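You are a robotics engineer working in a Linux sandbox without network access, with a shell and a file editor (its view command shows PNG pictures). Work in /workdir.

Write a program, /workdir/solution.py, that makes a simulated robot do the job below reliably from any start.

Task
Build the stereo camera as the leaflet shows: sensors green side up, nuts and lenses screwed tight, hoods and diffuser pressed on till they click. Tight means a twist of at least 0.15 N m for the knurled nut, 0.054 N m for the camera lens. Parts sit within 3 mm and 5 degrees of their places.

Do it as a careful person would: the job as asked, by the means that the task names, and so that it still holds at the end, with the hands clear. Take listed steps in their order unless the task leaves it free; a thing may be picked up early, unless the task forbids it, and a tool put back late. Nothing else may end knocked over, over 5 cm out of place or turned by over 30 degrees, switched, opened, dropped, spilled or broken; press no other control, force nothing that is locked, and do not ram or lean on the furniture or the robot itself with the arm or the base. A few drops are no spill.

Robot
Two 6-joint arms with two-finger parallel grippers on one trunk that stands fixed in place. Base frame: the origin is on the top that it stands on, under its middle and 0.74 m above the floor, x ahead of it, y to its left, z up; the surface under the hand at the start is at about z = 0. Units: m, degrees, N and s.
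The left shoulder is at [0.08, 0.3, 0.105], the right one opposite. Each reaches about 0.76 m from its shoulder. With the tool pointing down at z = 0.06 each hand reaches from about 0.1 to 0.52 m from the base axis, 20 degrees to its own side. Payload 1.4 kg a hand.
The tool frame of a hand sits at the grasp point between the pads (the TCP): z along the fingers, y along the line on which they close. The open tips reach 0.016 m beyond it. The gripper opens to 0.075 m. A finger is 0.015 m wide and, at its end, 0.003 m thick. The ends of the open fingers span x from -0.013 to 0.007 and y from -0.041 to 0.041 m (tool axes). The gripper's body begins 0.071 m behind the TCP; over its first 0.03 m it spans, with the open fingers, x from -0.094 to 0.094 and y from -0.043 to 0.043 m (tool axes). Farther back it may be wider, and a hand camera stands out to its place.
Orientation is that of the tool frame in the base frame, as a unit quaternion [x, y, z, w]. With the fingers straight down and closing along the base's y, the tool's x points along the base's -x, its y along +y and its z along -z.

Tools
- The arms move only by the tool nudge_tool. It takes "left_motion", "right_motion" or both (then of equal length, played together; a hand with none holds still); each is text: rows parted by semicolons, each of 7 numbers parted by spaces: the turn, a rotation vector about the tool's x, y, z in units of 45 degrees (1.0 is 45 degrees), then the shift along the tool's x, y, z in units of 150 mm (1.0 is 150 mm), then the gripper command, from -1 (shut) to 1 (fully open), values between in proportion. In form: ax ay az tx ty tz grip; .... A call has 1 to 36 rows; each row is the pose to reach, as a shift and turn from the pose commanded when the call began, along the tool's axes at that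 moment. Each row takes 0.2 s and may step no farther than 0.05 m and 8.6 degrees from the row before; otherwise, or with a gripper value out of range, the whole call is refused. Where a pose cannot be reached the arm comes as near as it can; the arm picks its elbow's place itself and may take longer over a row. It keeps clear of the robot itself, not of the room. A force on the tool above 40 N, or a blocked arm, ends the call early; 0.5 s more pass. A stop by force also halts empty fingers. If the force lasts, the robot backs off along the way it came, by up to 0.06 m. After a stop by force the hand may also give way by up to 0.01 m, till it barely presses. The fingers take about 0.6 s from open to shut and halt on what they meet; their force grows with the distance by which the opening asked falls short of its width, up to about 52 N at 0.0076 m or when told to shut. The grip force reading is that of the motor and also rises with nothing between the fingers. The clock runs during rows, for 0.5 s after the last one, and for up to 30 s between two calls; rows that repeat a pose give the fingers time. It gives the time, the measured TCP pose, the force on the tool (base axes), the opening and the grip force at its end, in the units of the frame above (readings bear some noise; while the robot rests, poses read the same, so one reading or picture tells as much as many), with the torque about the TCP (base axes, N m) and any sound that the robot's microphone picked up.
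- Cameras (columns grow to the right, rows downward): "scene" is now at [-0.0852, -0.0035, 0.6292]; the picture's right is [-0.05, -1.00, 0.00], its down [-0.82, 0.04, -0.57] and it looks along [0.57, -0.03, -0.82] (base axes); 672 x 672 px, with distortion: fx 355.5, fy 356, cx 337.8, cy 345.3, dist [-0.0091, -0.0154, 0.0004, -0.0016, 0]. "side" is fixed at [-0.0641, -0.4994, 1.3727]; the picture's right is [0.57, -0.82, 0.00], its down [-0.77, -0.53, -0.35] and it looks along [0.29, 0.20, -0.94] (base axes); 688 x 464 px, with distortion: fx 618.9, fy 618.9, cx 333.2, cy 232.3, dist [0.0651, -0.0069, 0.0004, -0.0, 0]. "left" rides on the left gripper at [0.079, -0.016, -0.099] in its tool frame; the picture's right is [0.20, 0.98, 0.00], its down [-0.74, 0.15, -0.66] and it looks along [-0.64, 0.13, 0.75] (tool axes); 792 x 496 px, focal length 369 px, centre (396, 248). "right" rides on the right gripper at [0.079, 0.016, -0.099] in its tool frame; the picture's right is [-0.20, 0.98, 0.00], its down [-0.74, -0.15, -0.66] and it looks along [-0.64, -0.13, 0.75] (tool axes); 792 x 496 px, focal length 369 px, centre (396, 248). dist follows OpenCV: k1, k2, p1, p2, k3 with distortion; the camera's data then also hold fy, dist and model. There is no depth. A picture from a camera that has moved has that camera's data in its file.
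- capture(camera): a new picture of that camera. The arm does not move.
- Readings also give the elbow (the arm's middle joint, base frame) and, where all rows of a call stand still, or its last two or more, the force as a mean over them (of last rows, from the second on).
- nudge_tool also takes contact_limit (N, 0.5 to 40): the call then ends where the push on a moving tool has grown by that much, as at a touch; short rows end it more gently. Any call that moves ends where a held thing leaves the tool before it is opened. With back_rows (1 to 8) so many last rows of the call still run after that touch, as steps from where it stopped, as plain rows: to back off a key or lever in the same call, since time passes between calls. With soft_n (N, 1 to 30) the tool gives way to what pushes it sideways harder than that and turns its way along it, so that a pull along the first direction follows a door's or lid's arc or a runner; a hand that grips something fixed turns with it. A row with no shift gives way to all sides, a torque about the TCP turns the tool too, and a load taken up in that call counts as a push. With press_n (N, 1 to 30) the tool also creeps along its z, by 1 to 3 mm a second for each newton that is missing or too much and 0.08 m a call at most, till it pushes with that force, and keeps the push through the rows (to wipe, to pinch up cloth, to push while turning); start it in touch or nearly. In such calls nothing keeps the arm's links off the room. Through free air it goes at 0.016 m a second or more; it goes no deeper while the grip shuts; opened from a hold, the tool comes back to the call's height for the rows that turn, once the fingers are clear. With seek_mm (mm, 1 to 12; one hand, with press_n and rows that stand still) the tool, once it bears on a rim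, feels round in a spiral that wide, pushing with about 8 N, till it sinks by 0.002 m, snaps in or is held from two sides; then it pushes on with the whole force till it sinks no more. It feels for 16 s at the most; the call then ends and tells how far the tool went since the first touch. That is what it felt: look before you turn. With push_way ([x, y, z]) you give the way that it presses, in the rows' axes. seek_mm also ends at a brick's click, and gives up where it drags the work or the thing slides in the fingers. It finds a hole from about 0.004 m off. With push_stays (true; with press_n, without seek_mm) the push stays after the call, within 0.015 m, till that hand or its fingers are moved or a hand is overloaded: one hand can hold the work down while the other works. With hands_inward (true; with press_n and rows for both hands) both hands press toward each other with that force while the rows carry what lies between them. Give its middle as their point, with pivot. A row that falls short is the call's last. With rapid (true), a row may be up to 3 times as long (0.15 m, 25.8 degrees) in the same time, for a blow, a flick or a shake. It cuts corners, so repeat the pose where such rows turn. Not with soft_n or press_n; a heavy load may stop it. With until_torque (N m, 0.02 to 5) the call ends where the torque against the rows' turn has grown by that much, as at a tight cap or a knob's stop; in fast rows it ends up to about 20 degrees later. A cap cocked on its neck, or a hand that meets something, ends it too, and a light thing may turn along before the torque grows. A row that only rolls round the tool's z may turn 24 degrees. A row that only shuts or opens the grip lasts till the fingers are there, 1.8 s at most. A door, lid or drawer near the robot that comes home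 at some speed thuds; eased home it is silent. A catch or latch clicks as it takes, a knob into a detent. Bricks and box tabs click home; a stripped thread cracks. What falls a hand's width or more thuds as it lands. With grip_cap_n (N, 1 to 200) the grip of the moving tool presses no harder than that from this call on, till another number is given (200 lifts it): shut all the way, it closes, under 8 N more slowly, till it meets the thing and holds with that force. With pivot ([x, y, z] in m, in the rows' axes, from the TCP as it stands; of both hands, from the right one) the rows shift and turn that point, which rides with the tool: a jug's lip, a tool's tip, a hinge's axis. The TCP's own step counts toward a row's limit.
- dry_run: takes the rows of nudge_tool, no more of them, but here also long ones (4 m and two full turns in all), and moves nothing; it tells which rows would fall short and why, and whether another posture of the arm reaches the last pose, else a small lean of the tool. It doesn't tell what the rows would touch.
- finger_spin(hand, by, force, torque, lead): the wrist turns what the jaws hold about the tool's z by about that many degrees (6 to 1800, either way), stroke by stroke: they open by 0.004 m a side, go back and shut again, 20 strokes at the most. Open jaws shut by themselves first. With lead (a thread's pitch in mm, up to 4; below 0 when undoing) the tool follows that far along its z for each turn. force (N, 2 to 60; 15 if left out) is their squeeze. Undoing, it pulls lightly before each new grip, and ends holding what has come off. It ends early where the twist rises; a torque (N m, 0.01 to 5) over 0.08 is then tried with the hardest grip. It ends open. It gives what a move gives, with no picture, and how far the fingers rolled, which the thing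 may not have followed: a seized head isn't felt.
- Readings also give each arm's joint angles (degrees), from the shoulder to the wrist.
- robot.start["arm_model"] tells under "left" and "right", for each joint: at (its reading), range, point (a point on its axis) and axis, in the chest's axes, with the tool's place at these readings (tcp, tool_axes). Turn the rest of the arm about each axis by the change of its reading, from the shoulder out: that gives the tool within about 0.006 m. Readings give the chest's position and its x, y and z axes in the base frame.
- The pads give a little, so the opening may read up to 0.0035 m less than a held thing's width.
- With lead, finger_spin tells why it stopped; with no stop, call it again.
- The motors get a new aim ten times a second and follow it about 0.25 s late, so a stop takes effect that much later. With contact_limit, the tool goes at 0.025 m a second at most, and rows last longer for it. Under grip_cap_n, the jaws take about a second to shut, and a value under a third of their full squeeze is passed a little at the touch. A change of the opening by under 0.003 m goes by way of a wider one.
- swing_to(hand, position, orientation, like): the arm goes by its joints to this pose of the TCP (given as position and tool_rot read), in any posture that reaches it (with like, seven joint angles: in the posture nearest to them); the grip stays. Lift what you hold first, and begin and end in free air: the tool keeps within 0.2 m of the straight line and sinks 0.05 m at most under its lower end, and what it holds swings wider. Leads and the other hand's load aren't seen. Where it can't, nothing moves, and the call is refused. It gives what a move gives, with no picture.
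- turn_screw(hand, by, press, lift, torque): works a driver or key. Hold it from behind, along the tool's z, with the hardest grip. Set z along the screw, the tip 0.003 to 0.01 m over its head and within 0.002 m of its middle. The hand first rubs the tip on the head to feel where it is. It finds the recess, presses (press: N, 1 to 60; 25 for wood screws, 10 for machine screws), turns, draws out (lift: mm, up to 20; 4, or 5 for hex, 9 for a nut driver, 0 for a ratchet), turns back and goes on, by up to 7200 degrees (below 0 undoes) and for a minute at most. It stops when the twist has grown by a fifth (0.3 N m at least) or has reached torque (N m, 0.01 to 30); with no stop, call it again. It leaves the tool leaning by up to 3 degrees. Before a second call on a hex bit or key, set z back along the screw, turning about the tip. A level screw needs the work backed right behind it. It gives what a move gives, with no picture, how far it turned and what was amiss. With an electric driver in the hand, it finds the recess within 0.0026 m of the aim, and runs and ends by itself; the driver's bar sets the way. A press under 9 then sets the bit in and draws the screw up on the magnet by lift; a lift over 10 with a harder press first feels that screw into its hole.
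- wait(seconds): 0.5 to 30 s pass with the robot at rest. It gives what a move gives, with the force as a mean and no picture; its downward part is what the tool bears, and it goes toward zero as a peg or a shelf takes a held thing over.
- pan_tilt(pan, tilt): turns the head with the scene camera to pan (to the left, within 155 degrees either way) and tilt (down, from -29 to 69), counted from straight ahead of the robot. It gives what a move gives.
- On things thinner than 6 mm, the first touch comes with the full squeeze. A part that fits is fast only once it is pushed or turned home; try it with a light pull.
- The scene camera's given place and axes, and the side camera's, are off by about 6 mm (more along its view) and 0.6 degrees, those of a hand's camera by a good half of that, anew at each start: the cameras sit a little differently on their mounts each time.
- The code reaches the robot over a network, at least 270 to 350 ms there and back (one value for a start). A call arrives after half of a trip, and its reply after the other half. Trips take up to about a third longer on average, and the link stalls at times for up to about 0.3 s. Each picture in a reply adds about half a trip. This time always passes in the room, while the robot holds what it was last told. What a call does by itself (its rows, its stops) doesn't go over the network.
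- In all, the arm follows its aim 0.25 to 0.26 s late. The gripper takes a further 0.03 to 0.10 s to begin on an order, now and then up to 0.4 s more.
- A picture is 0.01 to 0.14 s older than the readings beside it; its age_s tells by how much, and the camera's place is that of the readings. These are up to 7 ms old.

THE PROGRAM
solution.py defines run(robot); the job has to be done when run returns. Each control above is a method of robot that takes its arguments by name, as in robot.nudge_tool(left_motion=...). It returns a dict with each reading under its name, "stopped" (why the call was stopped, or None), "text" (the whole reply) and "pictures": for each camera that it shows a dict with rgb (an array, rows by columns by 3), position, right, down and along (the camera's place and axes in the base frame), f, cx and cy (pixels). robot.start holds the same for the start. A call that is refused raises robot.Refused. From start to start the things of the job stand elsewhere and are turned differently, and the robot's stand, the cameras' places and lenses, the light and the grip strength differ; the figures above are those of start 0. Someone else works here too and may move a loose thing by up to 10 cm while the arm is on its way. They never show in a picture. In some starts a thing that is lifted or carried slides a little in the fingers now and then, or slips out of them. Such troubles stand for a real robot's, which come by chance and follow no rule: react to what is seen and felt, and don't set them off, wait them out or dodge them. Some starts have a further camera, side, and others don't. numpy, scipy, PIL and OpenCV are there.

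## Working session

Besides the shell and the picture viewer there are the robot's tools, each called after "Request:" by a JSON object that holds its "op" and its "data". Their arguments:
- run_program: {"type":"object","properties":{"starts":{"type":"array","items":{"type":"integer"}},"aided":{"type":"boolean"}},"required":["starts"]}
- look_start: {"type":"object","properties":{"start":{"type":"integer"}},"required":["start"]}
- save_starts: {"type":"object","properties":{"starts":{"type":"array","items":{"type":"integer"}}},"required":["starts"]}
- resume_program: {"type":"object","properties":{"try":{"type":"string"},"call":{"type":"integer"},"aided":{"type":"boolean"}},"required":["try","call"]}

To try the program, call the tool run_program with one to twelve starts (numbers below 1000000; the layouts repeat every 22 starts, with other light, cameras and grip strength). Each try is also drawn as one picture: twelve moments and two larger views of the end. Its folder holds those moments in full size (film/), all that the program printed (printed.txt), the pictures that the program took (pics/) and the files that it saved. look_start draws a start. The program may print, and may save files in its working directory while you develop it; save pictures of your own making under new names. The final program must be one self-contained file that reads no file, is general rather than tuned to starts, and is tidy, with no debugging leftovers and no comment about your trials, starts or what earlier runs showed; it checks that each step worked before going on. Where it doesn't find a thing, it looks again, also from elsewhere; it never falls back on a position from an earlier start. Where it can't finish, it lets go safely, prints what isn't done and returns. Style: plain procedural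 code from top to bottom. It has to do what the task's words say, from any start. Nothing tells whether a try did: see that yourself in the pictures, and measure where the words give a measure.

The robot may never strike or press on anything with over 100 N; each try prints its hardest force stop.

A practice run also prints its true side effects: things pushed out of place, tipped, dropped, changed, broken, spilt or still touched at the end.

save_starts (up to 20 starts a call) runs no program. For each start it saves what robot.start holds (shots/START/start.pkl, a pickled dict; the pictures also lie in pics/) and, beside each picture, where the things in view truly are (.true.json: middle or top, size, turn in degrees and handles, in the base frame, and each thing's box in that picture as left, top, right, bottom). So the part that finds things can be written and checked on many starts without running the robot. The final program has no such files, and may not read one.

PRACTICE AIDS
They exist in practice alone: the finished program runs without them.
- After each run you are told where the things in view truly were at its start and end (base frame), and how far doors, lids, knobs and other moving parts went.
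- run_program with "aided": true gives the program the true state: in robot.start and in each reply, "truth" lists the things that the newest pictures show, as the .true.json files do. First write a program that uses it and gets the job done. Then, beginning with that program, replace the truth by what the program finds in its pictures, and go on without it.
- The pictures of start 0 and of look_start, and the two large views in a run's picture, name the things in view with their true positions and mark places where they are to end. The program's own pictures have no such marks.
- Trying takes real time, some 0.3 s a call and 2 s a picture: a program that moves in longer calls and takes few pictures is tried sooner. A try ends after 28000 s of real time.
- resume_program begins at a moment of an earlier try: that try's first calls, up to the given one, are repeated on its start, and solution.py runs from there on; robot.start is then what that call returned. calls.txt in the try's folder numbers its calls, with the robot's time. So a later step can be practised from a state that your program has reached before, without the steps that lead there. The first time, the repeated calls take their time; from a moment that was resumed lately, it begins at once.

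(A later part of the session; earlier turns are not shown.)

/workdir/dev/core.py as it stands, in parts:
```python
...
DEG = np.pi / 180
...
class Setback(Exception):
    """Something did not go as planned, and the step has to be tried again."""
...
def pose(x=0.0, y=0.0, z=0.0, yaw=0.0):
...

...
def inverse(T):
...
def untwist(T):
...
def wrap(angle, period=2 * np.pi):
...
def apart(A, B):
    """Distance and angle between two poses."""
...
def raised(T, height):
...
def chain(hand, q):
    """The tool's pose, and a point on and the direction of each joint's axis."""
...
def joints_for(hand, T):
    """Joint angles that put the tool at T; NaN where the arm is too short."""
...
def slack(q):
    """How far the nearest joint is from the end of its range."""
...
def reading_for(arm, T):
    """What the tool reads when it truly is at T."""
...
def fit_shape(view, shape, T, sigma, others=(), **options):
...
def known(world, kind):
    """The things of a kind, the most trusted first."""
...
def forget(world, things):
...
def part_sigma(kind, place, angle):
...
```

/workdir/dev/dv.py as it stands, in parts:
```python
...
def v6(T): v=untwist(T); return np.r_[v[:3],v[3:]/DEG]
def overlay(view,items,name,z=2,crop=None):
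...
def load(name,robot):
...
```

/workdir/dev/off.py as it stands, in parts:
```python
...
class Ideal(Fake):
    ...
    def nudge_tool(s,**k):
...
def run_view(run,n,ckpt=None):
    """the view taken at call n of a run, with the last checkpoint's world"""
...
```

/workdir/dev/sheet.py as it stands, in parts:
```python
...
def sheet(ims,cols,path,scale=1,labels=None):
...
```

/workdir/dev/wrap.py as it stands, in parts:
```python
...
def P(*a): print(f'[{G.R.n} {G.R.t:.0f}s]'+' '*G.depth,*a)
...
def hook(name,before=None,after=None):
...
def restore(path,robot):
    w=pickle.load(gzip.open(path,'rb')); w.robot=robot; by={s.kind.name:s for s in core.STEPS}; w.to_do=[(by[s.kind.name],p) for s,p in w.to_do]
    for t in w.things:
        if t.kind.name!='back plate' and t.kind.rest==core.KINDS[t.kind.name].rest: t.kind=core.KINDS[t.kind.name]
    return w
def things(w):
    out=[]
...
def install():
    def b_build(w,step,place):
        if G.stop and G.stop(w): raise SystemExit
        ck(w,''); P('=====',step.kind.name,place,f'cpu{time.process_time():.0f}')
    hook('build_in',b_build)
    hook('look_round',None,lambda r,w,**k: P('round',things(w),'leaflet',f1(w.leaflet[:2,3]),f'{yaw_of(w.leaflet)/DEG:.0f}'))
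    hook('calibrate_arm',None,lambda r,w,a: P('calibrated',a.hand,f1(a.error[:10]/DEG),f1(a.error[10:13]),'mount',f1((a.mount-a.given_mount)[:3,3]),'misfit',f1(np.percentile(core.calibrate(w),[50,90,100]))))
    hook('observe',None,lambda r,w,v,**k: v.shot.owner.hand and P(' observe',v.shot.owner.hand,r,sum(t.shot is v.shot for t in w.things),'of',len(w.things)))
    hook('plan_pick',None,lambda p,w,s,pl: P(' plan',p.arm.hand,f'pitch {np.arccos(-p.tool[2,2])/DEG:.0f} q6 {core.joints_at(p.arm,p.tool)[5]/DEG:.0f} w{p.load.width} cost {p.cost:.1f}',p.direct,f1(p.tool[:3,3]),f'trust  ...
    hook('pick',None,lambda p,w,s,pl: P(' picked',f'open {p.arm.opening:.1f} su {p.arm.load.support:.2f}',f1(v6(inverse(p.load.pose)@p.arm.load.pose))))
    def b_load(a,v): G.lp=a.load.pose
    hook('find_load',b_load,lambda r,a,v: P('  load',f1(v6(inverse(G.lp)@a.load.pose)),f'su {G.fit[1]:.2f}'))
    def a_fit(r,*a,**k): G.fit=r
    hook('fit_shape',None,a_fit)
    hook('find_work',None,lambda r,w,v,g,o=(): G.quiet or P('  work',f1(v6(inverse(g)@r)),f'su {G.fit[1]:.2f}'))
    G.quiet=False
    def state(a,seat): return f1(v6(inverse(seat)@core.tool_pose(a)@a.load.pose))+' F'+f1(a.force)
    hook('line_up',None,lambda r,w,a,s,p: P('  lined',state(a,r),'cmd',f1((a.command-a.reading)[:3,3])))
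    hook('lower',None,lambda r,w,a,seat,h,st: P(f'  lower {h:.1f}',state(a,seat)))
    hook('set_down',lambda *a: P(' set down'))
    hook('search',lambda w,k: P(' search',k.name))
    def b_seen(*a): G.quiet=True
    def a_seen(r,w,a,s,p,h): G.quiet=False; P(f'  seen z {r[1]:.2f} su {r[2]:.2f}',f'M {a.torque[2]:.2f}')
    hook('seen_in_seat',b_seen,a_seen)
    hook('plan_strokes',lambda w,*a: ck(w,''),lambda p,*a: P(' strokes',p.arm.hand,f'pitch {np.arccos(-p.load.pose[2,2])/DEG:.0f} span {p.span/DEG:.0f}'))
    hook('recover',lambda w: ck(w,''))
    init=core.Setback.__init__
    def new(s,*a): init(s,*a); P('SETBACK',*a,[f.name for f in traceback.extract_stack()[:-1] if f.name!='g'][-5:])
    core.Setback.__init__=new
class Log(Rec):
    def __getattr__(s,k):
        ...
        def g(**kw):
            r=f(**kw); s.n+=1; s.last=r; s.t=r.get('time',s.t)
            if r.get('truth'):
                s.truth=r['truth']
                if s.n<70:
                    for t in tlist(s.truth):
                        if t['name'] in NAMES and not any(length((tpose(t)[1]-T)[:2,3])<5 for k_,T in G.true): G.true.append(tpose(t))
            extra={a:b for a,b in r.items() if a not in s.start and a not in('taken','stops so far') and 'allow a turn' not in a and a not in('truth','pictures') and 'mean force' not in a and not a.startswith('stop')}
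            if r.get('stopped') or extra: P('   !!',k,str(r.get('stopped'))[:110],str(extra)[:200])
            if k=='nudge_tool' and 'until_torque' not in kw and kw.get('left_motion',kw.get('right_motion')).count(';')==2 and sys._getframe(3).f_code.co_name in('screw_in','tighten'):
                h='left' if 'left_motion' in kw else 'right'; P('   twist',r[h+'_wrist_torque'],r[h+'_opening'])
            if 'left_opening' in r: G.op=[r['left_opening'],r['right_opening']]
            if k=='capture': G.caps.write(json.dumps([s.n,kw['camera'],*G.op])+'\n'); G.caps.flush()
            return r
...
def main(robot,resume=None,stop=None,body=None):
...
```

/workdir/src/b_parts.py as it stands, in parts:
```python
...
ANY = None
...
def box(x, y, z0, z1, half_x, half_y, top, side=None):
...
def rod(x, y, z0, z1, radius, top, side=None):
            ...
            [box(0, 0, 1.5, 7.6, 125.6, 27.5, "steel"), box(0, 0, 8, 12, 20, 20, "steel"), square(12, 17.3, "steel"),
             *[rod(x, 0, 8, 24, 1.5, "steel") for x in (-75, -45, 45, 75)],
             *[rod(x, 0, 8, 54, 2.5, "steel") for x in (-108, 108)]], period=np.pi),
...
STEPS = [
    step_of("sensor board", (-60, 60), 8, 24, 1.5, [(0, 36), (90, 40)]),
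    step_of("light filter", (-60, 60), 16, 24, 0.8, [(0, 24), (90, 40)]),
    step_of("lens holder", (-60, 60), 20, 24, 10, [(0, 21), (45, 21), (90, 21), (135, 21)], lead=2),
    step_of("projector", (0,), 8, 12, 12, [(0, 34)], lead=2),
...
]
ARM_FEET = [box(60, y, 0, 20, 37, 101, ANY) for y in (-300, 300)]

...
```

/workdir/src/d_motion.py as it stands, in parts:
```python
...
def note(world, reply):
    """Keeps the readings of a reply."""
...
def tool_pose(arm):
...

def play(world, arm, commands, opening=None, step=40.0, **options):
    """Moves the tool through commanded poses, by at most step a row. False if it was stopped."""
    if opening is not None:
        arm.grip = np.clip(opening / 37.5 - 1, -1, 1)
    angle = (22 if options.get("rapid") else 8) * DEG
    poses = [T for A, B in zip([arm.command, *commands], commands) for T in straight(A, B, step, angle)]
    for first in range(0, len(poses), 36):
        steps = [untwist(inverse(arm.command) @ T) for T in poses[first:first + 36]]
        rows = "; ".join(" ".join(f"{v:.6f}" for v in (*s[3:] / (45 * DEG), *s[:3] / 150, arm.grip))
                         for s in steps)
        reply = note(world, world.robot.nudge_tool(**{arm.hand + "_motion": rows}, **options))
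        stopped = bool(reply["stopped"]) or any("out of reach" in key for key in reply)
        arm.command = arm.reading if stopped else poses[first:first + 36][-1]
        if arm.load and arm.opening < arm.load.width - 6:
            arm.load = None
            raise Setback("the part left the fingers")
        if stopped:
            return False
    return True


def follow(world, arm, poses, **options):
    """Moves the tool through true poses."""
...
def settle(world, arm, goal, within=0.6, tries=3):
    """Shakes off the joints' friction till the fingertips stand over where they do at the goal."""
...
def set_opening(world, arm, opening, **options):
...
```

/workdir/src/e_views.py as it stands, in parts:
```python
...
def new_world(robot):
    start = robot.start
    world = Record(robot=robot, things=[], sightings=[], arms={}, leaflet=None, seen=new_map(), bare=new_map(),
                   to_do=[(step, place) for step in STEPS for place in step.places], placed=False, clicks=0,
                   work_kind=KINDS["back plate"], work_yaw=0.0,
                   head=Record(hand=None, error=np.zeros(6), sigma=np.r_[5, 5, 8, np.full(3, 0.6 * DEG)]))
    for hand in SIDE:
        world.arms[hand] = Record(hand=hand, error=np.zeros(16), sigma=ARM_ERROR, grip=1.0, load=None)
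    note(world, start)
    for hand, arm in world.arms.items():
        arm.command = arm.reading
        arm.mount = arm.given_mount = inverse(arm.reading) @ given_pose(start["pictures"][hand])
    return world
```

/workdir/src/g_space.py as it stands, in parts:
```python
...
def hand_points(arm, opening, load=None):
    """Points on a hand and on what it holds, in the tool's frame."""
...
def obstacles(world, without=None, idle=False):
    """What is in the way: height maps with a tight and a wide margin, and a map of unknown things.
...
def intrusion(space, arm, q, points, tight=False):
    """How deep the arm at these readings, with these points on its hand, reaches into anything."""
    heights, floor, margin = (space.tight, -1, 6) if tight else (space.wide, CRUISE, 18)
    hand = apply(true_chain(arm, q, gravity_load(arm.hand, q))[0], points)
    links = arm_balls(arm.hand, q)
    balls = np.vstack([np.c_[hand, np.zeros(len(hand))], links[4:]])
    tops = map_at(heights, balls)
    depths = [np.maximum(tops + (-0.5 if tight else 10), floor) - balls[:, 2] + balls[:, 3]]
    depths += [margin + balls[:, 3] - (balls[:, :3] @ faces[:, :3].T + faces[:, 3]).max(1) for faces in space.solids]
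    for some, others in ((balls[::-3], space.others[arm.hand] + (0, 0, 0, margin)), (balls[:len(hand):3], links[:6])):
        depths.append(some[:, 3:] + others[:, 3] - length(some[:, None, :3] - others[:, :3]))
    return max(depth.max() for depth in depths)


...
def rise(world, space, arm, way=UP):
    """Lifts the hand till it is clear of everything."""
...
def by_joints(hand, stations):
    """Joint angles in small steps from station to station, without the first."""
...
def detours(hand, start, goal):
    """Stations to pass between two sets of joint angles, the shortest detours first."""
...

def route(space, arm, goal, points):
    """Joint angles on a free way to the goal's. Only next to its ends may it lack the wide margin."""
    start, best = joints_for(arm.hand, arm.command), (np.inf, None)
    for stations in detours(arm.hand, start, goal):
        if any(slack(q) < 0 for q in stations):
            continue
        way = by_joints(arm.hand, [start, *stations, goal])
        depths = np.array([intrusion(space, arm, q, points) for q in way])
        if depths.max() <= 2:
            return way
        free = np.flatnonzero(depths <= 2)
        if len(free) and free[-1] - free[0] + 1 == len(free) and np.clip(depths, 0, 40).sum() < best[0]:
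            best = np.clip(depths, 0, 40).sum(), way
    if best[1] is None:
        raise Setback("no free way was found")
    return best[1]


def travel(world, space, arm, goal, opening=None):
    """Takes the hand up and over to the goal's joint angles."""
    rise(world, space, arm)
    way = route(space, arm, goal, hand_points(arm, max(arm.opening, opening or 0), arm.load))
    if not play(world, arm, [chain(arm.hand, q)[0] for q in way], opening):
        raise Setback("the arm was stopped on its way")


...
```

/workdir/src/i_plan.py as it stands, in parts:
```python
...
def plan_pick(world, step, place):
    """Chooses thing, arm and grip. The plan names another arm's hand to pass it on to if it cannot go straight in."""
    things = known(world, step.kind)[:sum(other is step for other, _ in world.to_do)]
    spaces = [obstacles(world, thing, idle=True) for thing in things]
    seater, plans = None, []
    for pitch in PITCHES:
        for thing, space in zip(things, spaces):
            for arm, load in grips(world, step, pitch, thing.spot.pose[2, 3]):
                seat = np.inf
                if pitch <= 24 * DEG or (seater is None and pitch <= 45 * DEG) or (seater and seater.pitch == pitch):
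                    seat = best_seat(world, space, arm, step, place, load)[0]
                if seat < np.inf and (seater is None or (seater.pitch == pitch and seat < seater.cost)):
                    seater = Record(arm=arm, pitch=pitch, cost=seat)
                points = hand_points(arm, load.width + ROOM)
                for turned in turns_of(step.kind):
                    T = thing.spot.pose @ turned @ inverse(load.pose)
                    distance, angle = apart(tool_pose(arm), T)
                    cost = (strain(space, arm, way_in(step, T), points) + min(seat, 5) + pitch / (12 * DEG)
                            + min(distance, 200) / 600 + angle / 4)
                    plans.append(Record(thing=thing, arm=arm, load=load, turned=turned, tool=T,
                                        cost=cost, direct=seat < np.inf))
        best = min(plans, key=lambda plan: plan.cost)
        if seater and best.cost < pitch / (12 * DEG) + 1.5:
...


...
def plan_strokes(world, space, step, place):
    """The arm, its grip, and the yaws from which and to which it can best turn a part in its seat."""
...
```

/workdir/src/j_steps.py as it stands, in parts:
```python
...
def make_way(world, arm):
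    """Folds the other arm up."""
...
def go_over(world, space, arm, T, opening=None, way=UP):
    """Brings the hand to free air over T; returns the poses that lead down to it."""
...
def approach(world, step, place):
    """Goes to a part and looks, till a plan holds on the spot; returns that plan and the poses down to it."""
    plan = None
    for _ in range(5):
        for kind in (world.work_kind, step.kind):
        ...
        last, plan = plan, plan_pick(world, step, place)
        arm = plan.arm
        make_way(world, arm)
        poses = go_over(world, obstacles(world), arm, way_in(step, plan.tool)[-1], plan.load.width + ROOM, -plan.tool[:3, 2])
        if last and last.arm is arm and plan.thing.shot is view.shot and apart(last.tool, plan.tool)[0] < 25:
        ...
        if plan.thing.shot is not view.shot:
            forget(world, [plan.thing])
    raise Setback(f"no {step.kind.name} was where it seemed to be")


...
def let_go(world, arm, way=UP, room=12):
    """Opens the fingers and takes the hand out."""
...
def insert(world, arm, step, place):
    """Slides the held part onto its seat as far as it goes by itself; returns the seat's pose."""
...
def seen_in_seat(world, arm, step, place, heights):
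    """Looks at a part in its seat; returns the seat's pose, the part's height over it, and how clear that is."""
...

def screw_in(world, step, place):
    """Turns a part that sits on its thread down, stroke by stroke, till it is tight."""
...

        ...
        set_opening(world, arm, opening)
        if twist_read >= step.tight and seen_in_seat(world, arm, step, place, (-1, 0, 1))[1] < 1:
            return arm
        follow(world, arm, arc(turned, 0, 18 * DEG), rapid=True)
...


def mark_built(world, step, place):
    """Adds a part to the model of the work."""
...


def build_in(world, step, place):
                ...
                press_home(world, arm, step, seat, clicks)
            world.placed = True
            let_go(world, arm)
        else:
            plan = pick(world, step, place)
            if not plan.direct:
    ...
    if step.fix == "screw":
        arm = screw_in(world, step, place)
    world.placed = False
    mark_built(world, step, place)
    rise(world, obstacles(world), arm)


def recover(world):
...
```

```bash
cd /workdir; python - <<'E'
def sub(f,a,b,n=1):
    s=open(f).read(); assert a in s,(f,a); open(f,'w').write(s.replace(a,b) if n==0 else s.replace(a,b,n))
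f='src/b_parts.py'
sub(f,'rod(x, 0, 8, 24, 1.5, "steel")','rod(x, 0, 8, 28, 1.5, "steel")')
sub(f,'(-60, 60), 8, 24,','(-60, 60), 8, 28,'); sub(f,'(-60, 60), 16, 24,','(-60, 60), 16, 28,'); sub(f,'(-60, 60), 20, 24, 10, [(0, 21), (45, 21), (90, 21), (135, 21)], lead=2)','(-60, 60), 20, 28, 10, [(0, 21), (45, 21), (90, 21), (135, 21)])')
sub(f,'box(60, y, 0, 20, 37, 101, ANY)','box(60, y, 0, 8, 37, 101, ANY)')
f='src/d_motion.py'
sub(f,'''def play(world, arm, commands, opening=None, step=40.0, **options):''','''def motion(arm, commands):
    """The robot's rows for commanded poses."""
    steps = [untwist(inverse(arm.command) @ T) for T in commands]
    rows = [(*step[3:] / (45 * DEG), *step[:3] / 150, arm.grip) for step in steps]
    return {arm.hand + "_motion": "; ".join(" ".join(f"{v:.6f}" for v in row) for row in rows)}


def admitted(world, arm, commands):
    """Whether the robot says that it can pass these poses."""
    some = np.unique(np.linspace(len(commands) - 1, 0, 36).round().astype(int))
    return "fall short" not in world.robot.dry_run(**motion(arm, [commands[k] for k in some]))["text"]


def play(world, arm, commands, opening=None, step=40.0, **options):''')
sub(f,'''        steps = [untwist(inverse(arm.command) @ T) for T in poses[first:first + 36]]
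        rows = "; ".join(" ".join(f"{v:.6f}" for v in (*s[3:] / (45 * DEG), *s[:3] / 150, arm.grip))
                         for s in steps)
        reply = note(world, world.robot.nudge_tool(**{arm.hand + "_motion": rows}, **options))
''','''        reply = note(world, world.robot.nudge_tool(**motion(arm, poses[first:first + 36]), **options))
''')
f='src/g_space.py'
sub(f,'(balls[:len(hand):3], links[:6]))','(balls[:len(hand):3], links[:6] + (0, 0, 0, margin - 6)))')
sub(f,'''def route(space, arm, goal, points):
    """Joint angles on a free way to the goal's. Only next to its ends may it lack the wide margin."""
    start, best = joints_for(arm.hand, arm.command), (np.inf, None)
    for stations in detours(arm.hand, start, goal):
        if any(slack(q) < 0 for q in stations):
            continue
        way = by_joints(arm.hand, [start, *stations, goal])
        depths = np.array([intrusion(space, arm, q, points) for q in way])
        if depths.max() <= 2:
            return way
        free = np.flatnonzero(depths <= 2)
        if len(free) and free[-1] - free[0] + 1 == len(free) and np.clip(depths, 0, 40).sum() < best[0]:
            best = np.clip(depths, 0, 40).sum(), way
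    if best[1] is None:
        raise Setback("no free way was found")
    return best[1]


def travel(world, space, arm, goal, opening=None):
    """Takes the hand up and over to the goal's joint angles."""
    rise(world, space, arm)
    way = route(space, arm, goal, hand_points(arm, max(arm.opening, opening or 0), arm.load))
    if not play(world, arm, [chain(arm.hand, q)[0] for q in way], opening):
        raise Setback("the arm was stopped on its way")
''','''def routes(space, arm, goal, points):
    """Free ways to the goal's joint angles; last come those that lack the wide margin next to their ends."""
    start, narrow = joints_for(arm.hand, arm.command), []
    for stations in detours(arm.hand, start, goal):
        if any(slack(q) < 0 for q in stations):
            continue
        way = by_joints(arm.hand, [start, *stations, goal])
        depths = np.array([intrusion(space, arm, q, points) for q in way])
        free = np.flatnonzero(depths <= 2)
        if len(free) == len(way):
            yield way
        elif len(free) and free[-1] - free[0] + 1 == len(free):
            narrow.append((np.clip(depths, 0, 40).sum(), way))
    yield from (way for _, way in sorted(narrow, key=lambda choice: choice[0])[:4])


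def travel(world, space, arm, goal, opening=None):
    """Takes the hand up and over to the goal's joint angles."""
    rise(world, space, arm)
    for way in routes(space, arm, goal, hand_points(arm, max(arm.opening, opening or 0), arm.load)):
        commands = [chain(arm.hand, q)[0] for q in way]
        if len(way) < 3 or admitted(world, arm, commands):
            if not play(world, arm, commands, opening):
                raise Setback("the arm was stopped on its way")
            return
    raise Setback("no free way was found")
''')
f='src/e_views.py'
sub(f,'placed=False, clicks=0,','placed=False, clicks=0, failed=[],')
f='src/i_plan.py'
sub(f,'''                            + min(distance, 200) / 600 + angle / 4)
''','''                            + min(distance, 200) / 600 + angle / 4
                            + 2 * sum(np.less(apart(T, U), (25, 10 * DEG)).all() for U in world.failed))
''')
f='src/j_steps.py'
s=open(f).read()
a=s.index('def screw_in'); b=s.index('def mark_built')
s=s[:a]+'''def stroke(world, arm, step, tool_at, span, near_home):
    """Turns the gripped part by up to span; returns how far it did, and whether the part has come tight."""
    watch = {"until_torque": step.tight / 2} if near_home else {}
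    angles = np.linspace(0, span, 2 + int(span / (7.5 * DEG)))[1:]
    if play(world, arm, [reading_for(arm, tool_at(angle)) for angle in angles], **watch):
        return span, near_home and arm.torque[2] >= step.tight
    turned = min(np.linspace(0, span, 200), key=lambda angle: apart(tool_at(angle), tool_pose(arm))[1])
    for turned in np.arange(turned, min(turned + 25 * DEG, span + 3 * DEG), 3 * DEG):
        follow(world, arm, [tool_at(turned)] * 3)
        if arm.torque[2] >= step.tight:
            return turned, True
    return turned, False


def screw_in(world, step, place):
    """Turns a part that sits on its thread down, stroke by stroke, till it is tight."""
    plan = plan_strokes(world, obstacles(world, idle=True), step, place)
    arm, opening, height = plan.arm, plan.load.width + 12, step.stop
    seat = known(world, world.work_kind)[0].spot.pose @ pose(place, 0, step.home)

    def tool_at(angle):
        return raised(seat, height) @ pose(yaw=plan.start - angle) @ inverse(plan.load.pose)

    make_way(world, arm)
    over = raised(tool_at(0), step.kind.height - step.tip + 5)
    follow(world, arm, go_over(world, obstacles(world), arm, over, opening), step=10)
    seat, height, _ = seen_in_seat(world, arm, step, place, np.arange(0, step.stop + 3, 2))
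    follow(world, arm, [tool_at(0)], step=4)
    for _ in range(int(12 * 2 * np.pi / plan.span)):
        seat, height, _ = seen_in_seat(world, arm, step, place, height + np.array([-1.5, 0, 1]))
        follow(world, arm, [tool_at(0)], step=2)
        settle(world, arm, tool_at(0), within=1.0)
        set_opening(world, arm, 0, grip_cap_n=step.squeeze)
        if arm.opening < plan.load.width - 6:
            raise Setback(f"the fingers missed the {step.kind.name}")
        turned, tight = stroke(world, arm, step, tool_at, plan.span, height < 1.8)
        set_opening(world, arm, opening)
        if tight and seen_in_seat(world, arm, step, place, (-1, 0, 1))[1] < 1:
            return arm
        follow(world, arm, [tool_at(angle) for angle in np.linspace(turned, 0, 2 + int(turned / (18 * DEG)))[1:]], rapid=True)
    raise Setback(f"the {step.kind.name} did not come tight")


'''+s[b:]
s=s.replace('''        arm = plan.arm
        make_way(world, arm)
        poses = go_over''','''        arm, world.failed[tried:] = plan.arm, [plan.tool]
        make_way(world, arm)
        poses = go_over''').replace('''    plan = None
    for _ in range(5):''','''    plan, tried = None, len(world.failed)
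    for _ in range(5):
        del world.failed[tried:]''')
s=s.replace('''    forget(world, [plan.thing])
    follow(world, arm, [raised(grip, 10)], step=4)''','''    forget(world, [plan.thing])
    world.failed.pop()
    follow(world, arm, [raised(grip, 10)], step=4)''')
s=s.replace('''    world.placed = False
    mark_built(world, step, place)
    rise(world, obstacles(world), arm)
''','''    world.placed = False
    mark_built(world, step, place)
    for arm in world.arms.values():
        rise(world, obstacles(world), arm)
''').replace("        arm = screw_in(world, step, place)","        screw_in(world, step, place)").replace("[1] < 1:\n            return arm","[1] < 1:\n            return")
s=s.replace('''            world.placed = True
            let_go(world, arm)
''','''            world.placed = True
            let_go(world, arm)
            seen_in_seat(world, arm, step, place, step.stop * (step.fix == "screw") + np.array([0, 2, 4]))
''')
open(f,'w').write(s)
f='dev/wrap.py'
sub(f,"in('screw_in','tighten')","in('stroke',)")
sub(f,"    hook('recover',","    hook('stroke',None,lambda r,w,a,*x: P('   stroke',f'{r[0]/DEG:.0f}',r[1],'M',a.torque,f'open {a.opening:.1f}'))\n    hook('recover',")
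sub(f,"            r=f(**kw); s.n+=1; s.last=r;","            r=f(**kw); s.n+=1; s.last=r\n            if k=='dry_run':\n                if 'fall short' in r['text']: P('   dry',r['text'][-130:])\n                return r\n           ")
sub(f,"    return w\ndef things","    w.__dict__.setdefault('failed',[])\n    return w\ndef things")
E
grep -n "left the tool\|!!" runs/020_start0/out.txt | cut -c1-250 | head; python dev/build.py; cat dev/build.py; cat > solution.py <<'E'
import sys
sys.path.insert(0, "/workdir/dev")
import wrap
def run(robot):
    wrap.main(robot)
E
grep -n "SETBACK" runs/020_start0/out.txt; sed -n '/^class Log/,/^def main/p' dev/wrap.py | head -12
```

```text
22:[60 157s]    !! nudge_tool stopped in row 2 (left hand): the held thing left the tool; the commanded pose is now the measured one {}
37:[90 223s]    !! nudge_tool stopped in row 2 (left hand): it sank and bears again, or is held from two sides; the commanded pose is now th {'the left tool went since the first touch': [0.0023, -0.0008, -0.0191]}
50:[120 283s]    !! nudge_tool stopped in row 2 (right hand): it sank and bears again, or is held from two sides; the commanded pose is now t {'the right tool went since the first touch': [0.0018, 0.0009, -0.0196]}
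76:[172 374s]    !! nudge_tool stopped in row 2 (right hand): it sank and bears again, or is held from two sides; the commanded pose is now t {'the right tool went since the first touch': [0.0009, 0.0005, -0.0119]}
import glob,sys
src=''.join(open(f).read() for f in sorted(glob.glob('/workdir/src/*.py')))
open('/workdir/dev/core.py','w').write(src)
if len(sys.argv)>1: open('/workdir/solution.py','w').write(src)
20:[59 156s] SETBACK the part left the fingers ['build_in', 'pick', 'rise', 'follow', 'play']
23:[60 157s] SETBACK the arm was stopped on its way ['main', 'run', 'recover', 'tuck', 'travel']
class Log(Rec):
    def __getattr__(s,k):
        f=getattr(s.r,k)
        def g(**kw):
            r=f(**kw); s.n+=1; s.last=r
            if k=='dry_run':
                if 'fall short' in r['text']: P('   dry',r['text'][-130:])
                return r
            s.t=r.get('time',s.t)
            if r.get('truth'):
                s.truth=r['truth']
                if s.n<70:
```

```bash
cd /workdir; python - <<'E'
def sub(f,a,b,n=1):
    s=open(f).read(); assert a in s,(f,a); open(f,'w').write(s.replace(a,b) if n==0 else s.replace(a,b,n))
sub('src/d_motion.py','''        if arm.load and arm.opening < arm.load.width - 6:
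            arm.load = None
            raise''','''        if arm.load and (arm.opening < arm.load.width - 6 or "left the tool" in str(reply["stopped"])):
            arm.load = None
            play(world, arm, [arm.command] * 3)
            raise''')
E
python dev/build.py
```

```text
(no output)
```

Request:
{"op": "run_program", "data": {"starts": [13,3], "aided": true}}

```text
start 13: the program ran to its end; ended at 119 s after 81 calls; force stops 0; side effects: none; picture: runs/022_start13/film.png
truly, at the start (base frame, m): camera back plate middle [0.376, 0.136, 0.027], turned -93.0 degrees; sensor board middle [0.543, 0.423, 0.004], turned 53.0 degrees; light filter middle [0.329, 0.385, 0.016], turned -68.0 degrees; lens holder middle [0.244, 0.306, 0.012], turned -14.0 degrees; brass spacer middle [0.469, 0.31, 0.015], turned 29.0 degrees; light filter middle [0.356, 0.316, 0.016], turned -68.0 degrees; lens holder middle [0.31, 0.518, 0.012], turned -32.0 degrees; brass spacer middle [0.49, -0.074, 0.015], turned 149.0 degrees; blue projector middle [0.495, 0.258, 0.023], turned 61.0 degrees; orange front plate middle [0.276, 0.133, 0.019], turned -87.0 degrees; knurled nut middle [0.207, 0.133, 0.008], turned 87.0 degrees; camera lens middle [0.474, -0.028, 0.017], turned -144.0 degrees; lens hood middle [0.31, -0.272, 0.018], turned -125.0 degrees; knurled nut middle [0.44, -0.083, 0.008], turned 127.0 degrees; camera lens middle [0.247, -0.153, 0.017], turned -40.0 degrees; lens hood middle [0.457, -0.182, 0.018], turned 127.0 degrees
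truly, at the end (base frame, m): camera back plate middle [0.376, 0.136, 0.027], turned -93.0 degrees; sensor board middle [0.543, 0.423, 0.004], turned 53.0 degrees; light filter middle [0.329, 0.385, 0.016], turned -68.0 degrees; lens holder middle [0.244, 0.306, 0.012], turned -14.0 degrees; brass spacer middle [0.469, 0.31, 0.015], turned 29.0 degrees; sensor board middle [0.161, 0.414, 0.004], turned -90.0 degrees; light filter middle [0.356, 0.316, 0.016], turned -68.0 degrees; lens holder middle [0.31, 0.518, 0.012], turned -32.0 degrees; brass spacer middle [0.49, -0.074, 0.015], turned 149.0 degrees; blue projector middle [0.495, 0.258, 0.023], turned 61.0 degrees; orange front plate middle [0.276, 0.133, 0.019], turned -87.0 degrees; knurled nut middle [0.207, 0.133, 0.008], turned 87.0 degrees; camera lens middle [0.474, -0.028, 0.017], turned -144.0 degrees; lens hood middle [0.31, -0.272, 0.018], turned -125.0 degrees; knurled nut middle [0.44, -0.083, 0.008], turned 127.0 degrees; camera lens middle [0.247, -0.153, 0.017], turned -40.0 degrees

start 3: the program ran to its end; ended at 422 s after 240 calls; force stops 0; side effects: cam filter1 is still touched; picture: runs/022_start3/film.png
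truly, at the start (base frame, m): camera back plate middle [0.334, 0.262, 0.027], turned -90.0 degrees; sensor board middle [0.22, 0.494, 0.004], turned 36.0 degrees; light filter middle [0.36, 0.535, 0.016], turned -98.0 degrees; lens holder middle [0.156, 0.528, 0.012], turned -32.0 degrees; brass spacer middle [0.38, 0.607, 0.015], turned -54.0 degrees; sensor board middle [0.436, 0.476, 0.004], turned -170.0 degrees; light filter middle [0.35, 0.461, 0.016], turned -98.0 degrees; lens holder middle [0.412, 0.226, 0.012], turned 135.0 degrees; brass spacer middle [0.562, 0.542, 0.015], turned 144.0 degrees; blue projector middle [0.514, 0.489, 0.023], turned 43.0 degrees; orange front plate middle [0.236, 0.212, 0.019], turned -95.0 degrees; knurled nut middle [0.448, 0.366, 0.008], turned -120.0 degrees; camera lens middle [0.449, 0.134, 0.017], turned -165.0 degrees; lens hood middle [0.243, 0.023, 0.018], turned 173.0 degrees; knurled nut middle [0.326, 0.083, 0.008], turned 156.0 degrees; camera lens middle [0.46, -0.123, 0.017], turned -152.0 degrees
truly, at the end (base frame, m): camera back plate middle [0.333, 0.262, 0.027], turned -90.0 degrees; sensor board middle [0.334, 0.202, 0.012], turned -89.0 degrees; light filter middle [0.36, 0.535, 0.016], turned -98.0 degrees; lens holder middle [0.156, 0.528, 0.012], turned -32.0 degrees; brass spacer middle [0.38, 0.607, 0.015], turned -54.0 degrees; sensor board middle [0.333, 0.322, 0.012], turned -90.0 degrees; light filter middle [0.183, 0.402, 0.15], turned -140.0 degrees; lens holder middle [0.412, 0.226, 0.012], turned 135.0 degrees; brass spacer middle [0.562, 0.542, 0.015], turned 144.0 degrees; blue projector middle [0.514, 0.489, 0.023], turned 43.0 degrees; orange front plate middle [0.236, 0.212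, 0.019], turned -95.0 degrees; knurled nut middle [0.448, 0.366, 0.008], turned -120.0 degrees; camera lens middle [0.449, 0.134, 0.017], turned -165.0 degrees; lens hood middle [0.243, 0.023, 0.018], turned 173.0 degrees; knurled nut middle [0.326, 0.083, 0.008], turned 156.0 degrees; camera lens middle [0.46, -0.123, 0.017], turned -152.0 degrees
```

```bash
cd /workdir; tail -22 runs/022_start13/out.txt | cut -c1-220; echo; grep -v "observe\|round" runs/022_start3/out.txt | tail -50 | cut -c1-220
```

```text
Traceback (most recent call last):
  File "/workdir/dev/wrap.py", line 96, in main
    core.run(R)
    ~~~~~~~~^^^
  File "/workdir/dev/core.py", line 1775, in run
    survey(world)
    ~~~~~~^^^^^^^
  File "/workdir/dev/core.py", line 1335, in survey
    calibrate_arm(world, arm)
    ~~~~~~~~~~~~~^^^^^^^^^^^^
  File "/workdir/dev/wrap.py", line 14, in g
    r=f(*a,**k)
  File "/workdir/dev/core.py", line 1325, in calibrate_arm
    tuck(world, arm)
    ~~~~^^^^^^^^^^^^
  File "/workdir/dev/core.py", line 1154, in tuck
    travel(world, space, arm, arm.rest)
    ~~~~~~^^^^^^^^^^^^^^^^^^^^^^^^^^^^^
  File "/workdir/dev/core.py", line 1145, in travel
    raise Setback("no free way was found")
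core.Setback: no free way was found
[81 107s] end cpu38

the light filter stuck on its way in
[162 290s] ===== light filter -60 cpu47
[166 296s]   load (0.1 0.0 -0.2 0.0 -0.1 -0.0) su 0.99
[166 296s]   work (-0.3 0.7 -3.4 -0.5 1.0 0.2) su 0.87
[168 299s]   load (-0.1 -0.0 0.2 0.0 0.2 0.0) su 0.98
[168 299s]   work (-0.7 -0.4 -0.9 0.0 0.1 -0.2) su 0.76
[170 302s]   lined (0.5 0.1 14.4 -0.2 -0.0 -0.2) F(0.4 0.1 0.5) cmd (-0.0 -0.2 0.1)
[171 305s]   lower 5.0 (-0.3 -0.3 5.2 -0.3 0.1 -0.2) F(0.0 -0.7 -0.5)
[172 306s]   lower -3.0 (-0.7 -0.6 3.2 -0.2 0.1 -0.3) F(-0.9 1.0 6.1)
[173 308s]   lower -9.0 (-1.1 -0.6 2.8 -0.7 0.2 -0.3) F(-0.6 1.9 10.1)
[173 308s] SETBACK the light filter stuck on its way in ['run', 'main', 'run', 'build_in', 'insert']
the light filter stuck on its way in
[182 321s] ===== light filter -60 cpu48
[186 327s]   load (0.2 0.0 -0.3 -0.1 -0.1 0.0) su 0.99
[186 327s]   work (-0.9 0.5 -3.9 -0.4 0.8 0.0) su 0.80
[188 330s]   load (-0.2 -0.0 0.3 0.0 0.1 0.0) su 0.97
[188 330s]   work (-0.4 -0.3 -0.3 -0.1 0.3 -0.0) su 0.76
[189 332s]   lined (0.3 -0.1 16.2 -0.3 0.2 -0.1) F(0.6 0.9 1.9) cmd (-0.2 -0.1 -1.8)
[190 335s]   lower 5.0 (0.3 -0.2 15.7 -0.6 0.2 0.0) F(-0.5 1.5 8.3)
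[191 339s]    !! nudge_tool stopped in row 2 (left hand): it sank and bears again, or is held from two sides; the commanded pose is now th {'the left tool went since the first touch': [0.0006, -0.0018, -0.0123]}
[193 342s]   lower -3.0 (0.1 -0.1 3.4 0.1 0.3 -0.2) F(1.0 1.1 6.2)
[194 343s]   lower -9.0 (-0.1 -0.0 2.9 -0.0 0.6 -0.2) F(-0.9 1.5 11.6)
[194 343s] SETBACK the light filter stuck on its way in ['run', 'main', 'run', 'build_in', 'insert']
the light filter stuck on its way in
[203 356s] ===== light filter -60 cpu49
[207 362s]   load (0.1 0.0 -0.2 -0.0 0.0 0.1) su 0.98
[207 362s]   work (-1.2 0.8 -3.7 -0.3 0.8 0.2) su 0.79
[209 365s]   load (-0.1 -0.0 0.2 0.1 0.1 0.0) su 0.98
[209 365s]   work (-0.0 -0.2 -0.7 -0.1 0.3 -0.1) su 0.76
[210 367s]   lined (0.8 0.1 16.6 -0.2 0.2 -0.1) F(-0.3 0.2 0.4) cmd (0.1 -0.6 -2.2)
[211 370s]   lower 5.0 (1.1 -0.3 15.6 -0.6 0.1 -0.1) F(-0.2 1.1 7.4)
[212 375s]    !! nudge_tool stopped in row 2 (left hand): it sank and bears again, or is held from two sides; the commanded pose is now th {'the left tool went since the first touch': [-0.0005, -0.0015, -0.0123]}
[214 378s]   lower -3.0 (-0.5 -0.1 3.2 -0.2 0.5 -0.2) F(-2.0 -0.1 4.8)
[215 380s]   lower -9.0 (-0.7 -0.1 3.0 -0.2 0.5 -0.2) F(-1.1 1.4 8.3)
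[215 380s] SETBACK the light filter stuck on its way in ['run', 'main', 'run', 'build_in', 'insert']
the light filter stuck on its way in
[224 392s] ===== light filter -60 cpu50
[228 399s]   load (0.1 0.0 -0.2 -0.0 0.1 -0.0) su 0.98
[228 399s]   work (-1.0 0.9 -3.8 -0.3 0.9 -0.0) su 0.81
[230 401s]   load (-0.2 -0.0 0.3 0.1 0.2 -0.0) su 0.97
[230 401s]   work (-0.4 -0.6 -0.6 -0.1 0.3 -0.1) su 0.75
[232 405s]   lined (0.4 -0.3 16.0 -0.3 0.4 -0.1) F(-0.6 0.9 1.8) cmd (-0.4 -0.2 -1.6)
[233 408s]   lower 5.0 (0.1 -0.5 15.3 -0.3 0.4 -0.1) F(0.2 1.7 8.4)
[234 412s]    !! nudge_tool stopped in row 2 (left hand): it sank and bears again, or is held from two sides; the commanded pose is now th {'the left tool went since the first touch': [-0.0002, -0.0012, -0.0123]}
[236 415s]   lower -3.0 (-0.0 -0.3 3.6 -0.3 0.5 -0.3) F(0.9 1.1 7.5)
[237 417s]   lower -9.0 (-0.5 -0.5 3.1 -0.4 0.7 -0.3) F(-0.3 2.0 10.2)
[237 417s] SETBACK the light filter stuck on its way in ['run', 'main', 'run', 'build_in', 'insert']
the light filter stuck on its way in
Not done: ['light filter', 'light filter', 'lens holder', 'lens holder', 'projector', 'spacer', 'spacer', 'front plate', 'nut', 'nut', 'lens', 'lens', 'hood', 'hood', 'diffuser']
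[240 422s] end cpu50
```

```bash
cd /workdir; grep -v "observe" runs/022_start3/out.txt | head -48 | cut -c1-170; grep "dry\|SETB" runs/022_start13/out.txt | cut -c1-200 | head -8; cd dev; cat > t_v.py <<'E'
from off import *
run=sys.argv[1]; ims=[]
for n in map(int,sys.argv[2:]):
    w,v=run_view(run,n); a=v.shot.owner; items=[]
    work=known(w,w.work_kind)[0].spot.pose
    if a.load:
        L,su,_=fit_shape(v,a.load.kind.shape,v.tool@a.load.pose,part_sigma(a.load.kind,3,2*DEG),search=6); items=[(a.load.kind.shape,L)]; print('load',su,v6(inverse(v.tool@a.load.pose)@L))
    T,su,C=fit_shape(v,w.work_kind.shape,work,(4,4,1.5,.5*DEG,.5*DEG,1.5*DEG),items,search=10); print('work',su,v6(inverse(work)@T),np.sqrt(np.diag(C))[:3])
    overlay(v,items+[(w.work_kind.shape,T)],'/tmp/o'); ims.append(cv2.imread('/tmp/o.png')[:,:,::-1])
sheet(ims,1 if len(ims)<3 else 2,'../view/c.png',1 if len(ims)<3 else .6)
E
python t_v.py 022_start3 188
```

```text
[6 7s] round nut75:4 diff74@182,-75 nut66:3 lens60:4 proj56:5 lens61:8 hood65:4 hood65@346,-189 boar57:4 hold49:6 filt43:5 spac40:6 filt39:6 spac29:6 hood28@592,-230 plat
[16 30s] round nut75:4 diff76@182,-75 nut67:3 lens60:4 proj57:5 lens61:7 hood65:3 hood65@346,-189 boar58:4 hold49:6 filt44:5 spac40:5 filt39:5 spac29:5 hood29@592,-230 pl
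[35 76s] calibrated left (0.1 -0.3 0.0 1.6 2.3 0.9 0.0 0.1 0.5 -0.1) (8.1 1.4 -1.1) mount (0.9 0.7 -4.3) misfit (0.3 0.7 1.4)
[54 116s] calibrated right (-0.5 0.2 2.8 2.2 1.0 2.3 0.0 -0.7 -0.3 -0.9) (1.3 7.0 -9.7) mount (-0.4 2.6 -5.9) misfit (0.4 1.3 4.0)
[60 124s] round nut86:4 diff90@181,-73 nut86:5 lens61:4 lens65:6 hood92:3 hood87@346,-186 boar69:5 hold82:5 spac68:5 spac78:6 hood29@590,-226 plat83:4 plat87:3 boar53:2 f
[60 124s] ===== sensor board -60 cpu42
[60 124s]  plan left pitch 0 q6 -15 w36 cost 0.6 True (434.0 480.4 17.0) trust 0.69
[63 135s]  plan left pitch 0 q6 -15 w36 cost 0.3 True (434.4 480.4 17.0) trust 0.81
[73 151s]  picked open 35.6 su 0.82 (0.2 0.1 -0.2 0.1 -0.2 0.1)
[77 157s]   load (0.3 0.2 -0.7 0.3 -1.5 0.2) su 0.74
[77 157s]   work (-0.4 0.2 -3.1 -0.5 1.3 0.2) su 0.85
[79 160s]   load (0.2 0.1 -0.2 0.1 -0.2 0.2) su 0.86
[79 160s]   work (-0.1 -0.1 -0.6 0.0 0.3 -0.1) su 0.81
[83 166s]   lined (1.1 1.1 21.3 0.2 -0.0 0.0) F(0.3 -0.2 -0.8) cmd (0.9 -0.4 1.2)
[84 169s]   lower 13.0 (1.1 0.5 13.2 -0.0 -0.1 0.0) F(0.7 -0.2 0.2)
[85 171s]   lower -3.0 (0.6 0.5 1.1 -0.1 -0.0 0.0) F(0.0 0.0 3.9)
[88 175s]   seen z 1.18 su 0.98 M 0.01
[88 175s] ===== sensor board 60 cpu44
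[88 175s]  plan left pitch 0 q6 -15 w36 cost 1.7 True (218.3 496.1 17.0) trust 0.53
[91 179s]  plan left pitch 0 q6 -15 w36 cost 0.2 True (218.3 496.7 17.0) trust 0.81
[100 193s]  picked open 35.6 su 0.81 (-0.2 0.1 -1.1 0.0 0.0 -0.1)
[104 200s]   load (0.1 -0.2 -0.2 -0.5 -0.2 -0.4) su 0.77
[104 200s]   work (-0.4 -0.8 -2.1 0.5 -0.9 0.3) su 0.88
[106 202s]   load (-0.0 -0.1 -0.0 -0.2 -0.2 -0.1) su 0.79
[106 202s]   work (-0.4 0.3 0.1 0.2 -0.1 0.1) su 0.82
[107 204s]   lined (0.8 0.4 21.0 -0.7 -0.1 -0.1) F(0.9 -1.3 -0.3) cmd (-0.3 0.4 1.5)
[108 207s]   lower 13.0 (1.3 0.2 13.1 -0.1 -0.3 0.0) F(0.3 0.3 -0.7)
[109 209s]   lower -3.0 (1.2 0.0 0.6 0.1 -0.3 -0.1) F(-0.7 -0.2 3.0)
[112 213s]   seen z 0.64 su 0.94 M 0.00
[112 213s] ===== light filter -60 cpu45
[112 213s]  plan left pitch 0 q6 46 w24 cost 1.8 True (349.9 466.2 30.3) trust 0.66
[115 220s]  plan left pitch 0 q6 46 w24 cost 0.9 True (348.7 466.0 30.3) trust 0.82
[124 233s]  picked open 22.8 su 1.00 (-1.0 0.1 -1.3 0.3 0.1 0.1)
[128 237s]   load (-0.2 -0.1 0.3 0.0 0.2 0.1) su 0.99
[128 237s]   work (0.4 0.4 -3.6 -0.3 0.9 0.1) su 0.80
[130 240s]   load (-0.2 -0.0 0.3 -0.0 0.3 0.0) su 0.97
[130 240s]   work (-0.1 -0.3 -0.6 -0.1 0.3 -0.1) su 0.77
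[131 242s]   lined (0.5 0.5 16.1 -0.2 0.1 -0.2) F(0.2 0.3 1.4) cmd (0.4 -0.2 -1.7)
[132 245s]   lower 5.0 (-1.1 -0.4 6.9 -0.1 0.3 -0.2) F(0.4 1.2 -0.9)
[133 246s]   lower -3.0 (-1.2 -0.5 3.4 -0.1 0.3 -0.2) F(-0.2 0.9 6.5)
[134 248s]   lower -9.0 (-1.4 -0.5 3.0 -0.3 0.5 -0.2) F(-0.1 2.6 10.5)
[134 248s] SETBACK the light filter stuck on its way in ['run', 'main', 'run', 'build_in', 'insert']
the light filter stuck on its way in
[143 261s] round nut86:4 diff90@181,-73 nut89:4 lens61:4 lens65:6 hood92:3 hood87@346,-187 hold82:5 spac84:5 spac79:5 hood29@590,-226 plat83:4 plat87:3 filt74:4 proj78:4 
[143 261s] ===== light filter -60 cpu47
[147 267s]   load (0.2 0.0 -0.3 0.0 -0.2 0.0) su 0.98
[147 267s]   work (-1.1 0.6 -3.5 -0.6 1.0 0.3) su 0.82
[149 269s]   load (-0.2 -0.0 0.2 -0.0 0.2 -0.0) su 0.97
[53 107s]    dry 7: joint 6 at its end (1 is at the shoulder); short by 0.01 m and 249.0 degrees; another posture of the arm reaches the last pose)
[54 107s]    dry joint 4, 6 at its end (1 is at the shoulder); short by 0.01 m and 251.0 degrees; another posture of the arm reaches the last pose)
[55 107s]    dry 9: joint 4 at its end (1 is at the shoulder); short by 0.01 m and 257.0 degrees; another posture of the arm reaches the last pose)
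[56 107s]    dry : joint 4 at its end (1 is at the shoulder); short by 0.011 m and 272.0 degrees; another posture of the arm reaches the last pose)
[57 107s]    dry oint 4, 6 at its end (1 is at the shoulder); short by 0.008 m and 249.0 degrees; another posture of the arm reaches the last pose)
[58 107s]    dry : joint 6 at its end (1 is at the shoulder); short by 0.016 m and 246.0 degrees; another posture of the arm reaches the last pose)
[59 107s]    dry oint 4, 6 at its end (1 is at the shoulder); short by 0.007 m and 249.0 degrees; another posture of the arm reaches the last pose)
[60 107s]    dry : joint 6 at its end (1 is at the shoulder); short by 0.016 m and 246.0 degrees; another posture of the arm reaches the last pose)
load 0.975 [-0.03 -0.01  0.1   0.01  0.1   0.03]
work 0.7431818181818182 [-0.52  0.27 -3.49 -0.59  1.02  0.07] [0.13 0.08 0.34]
```

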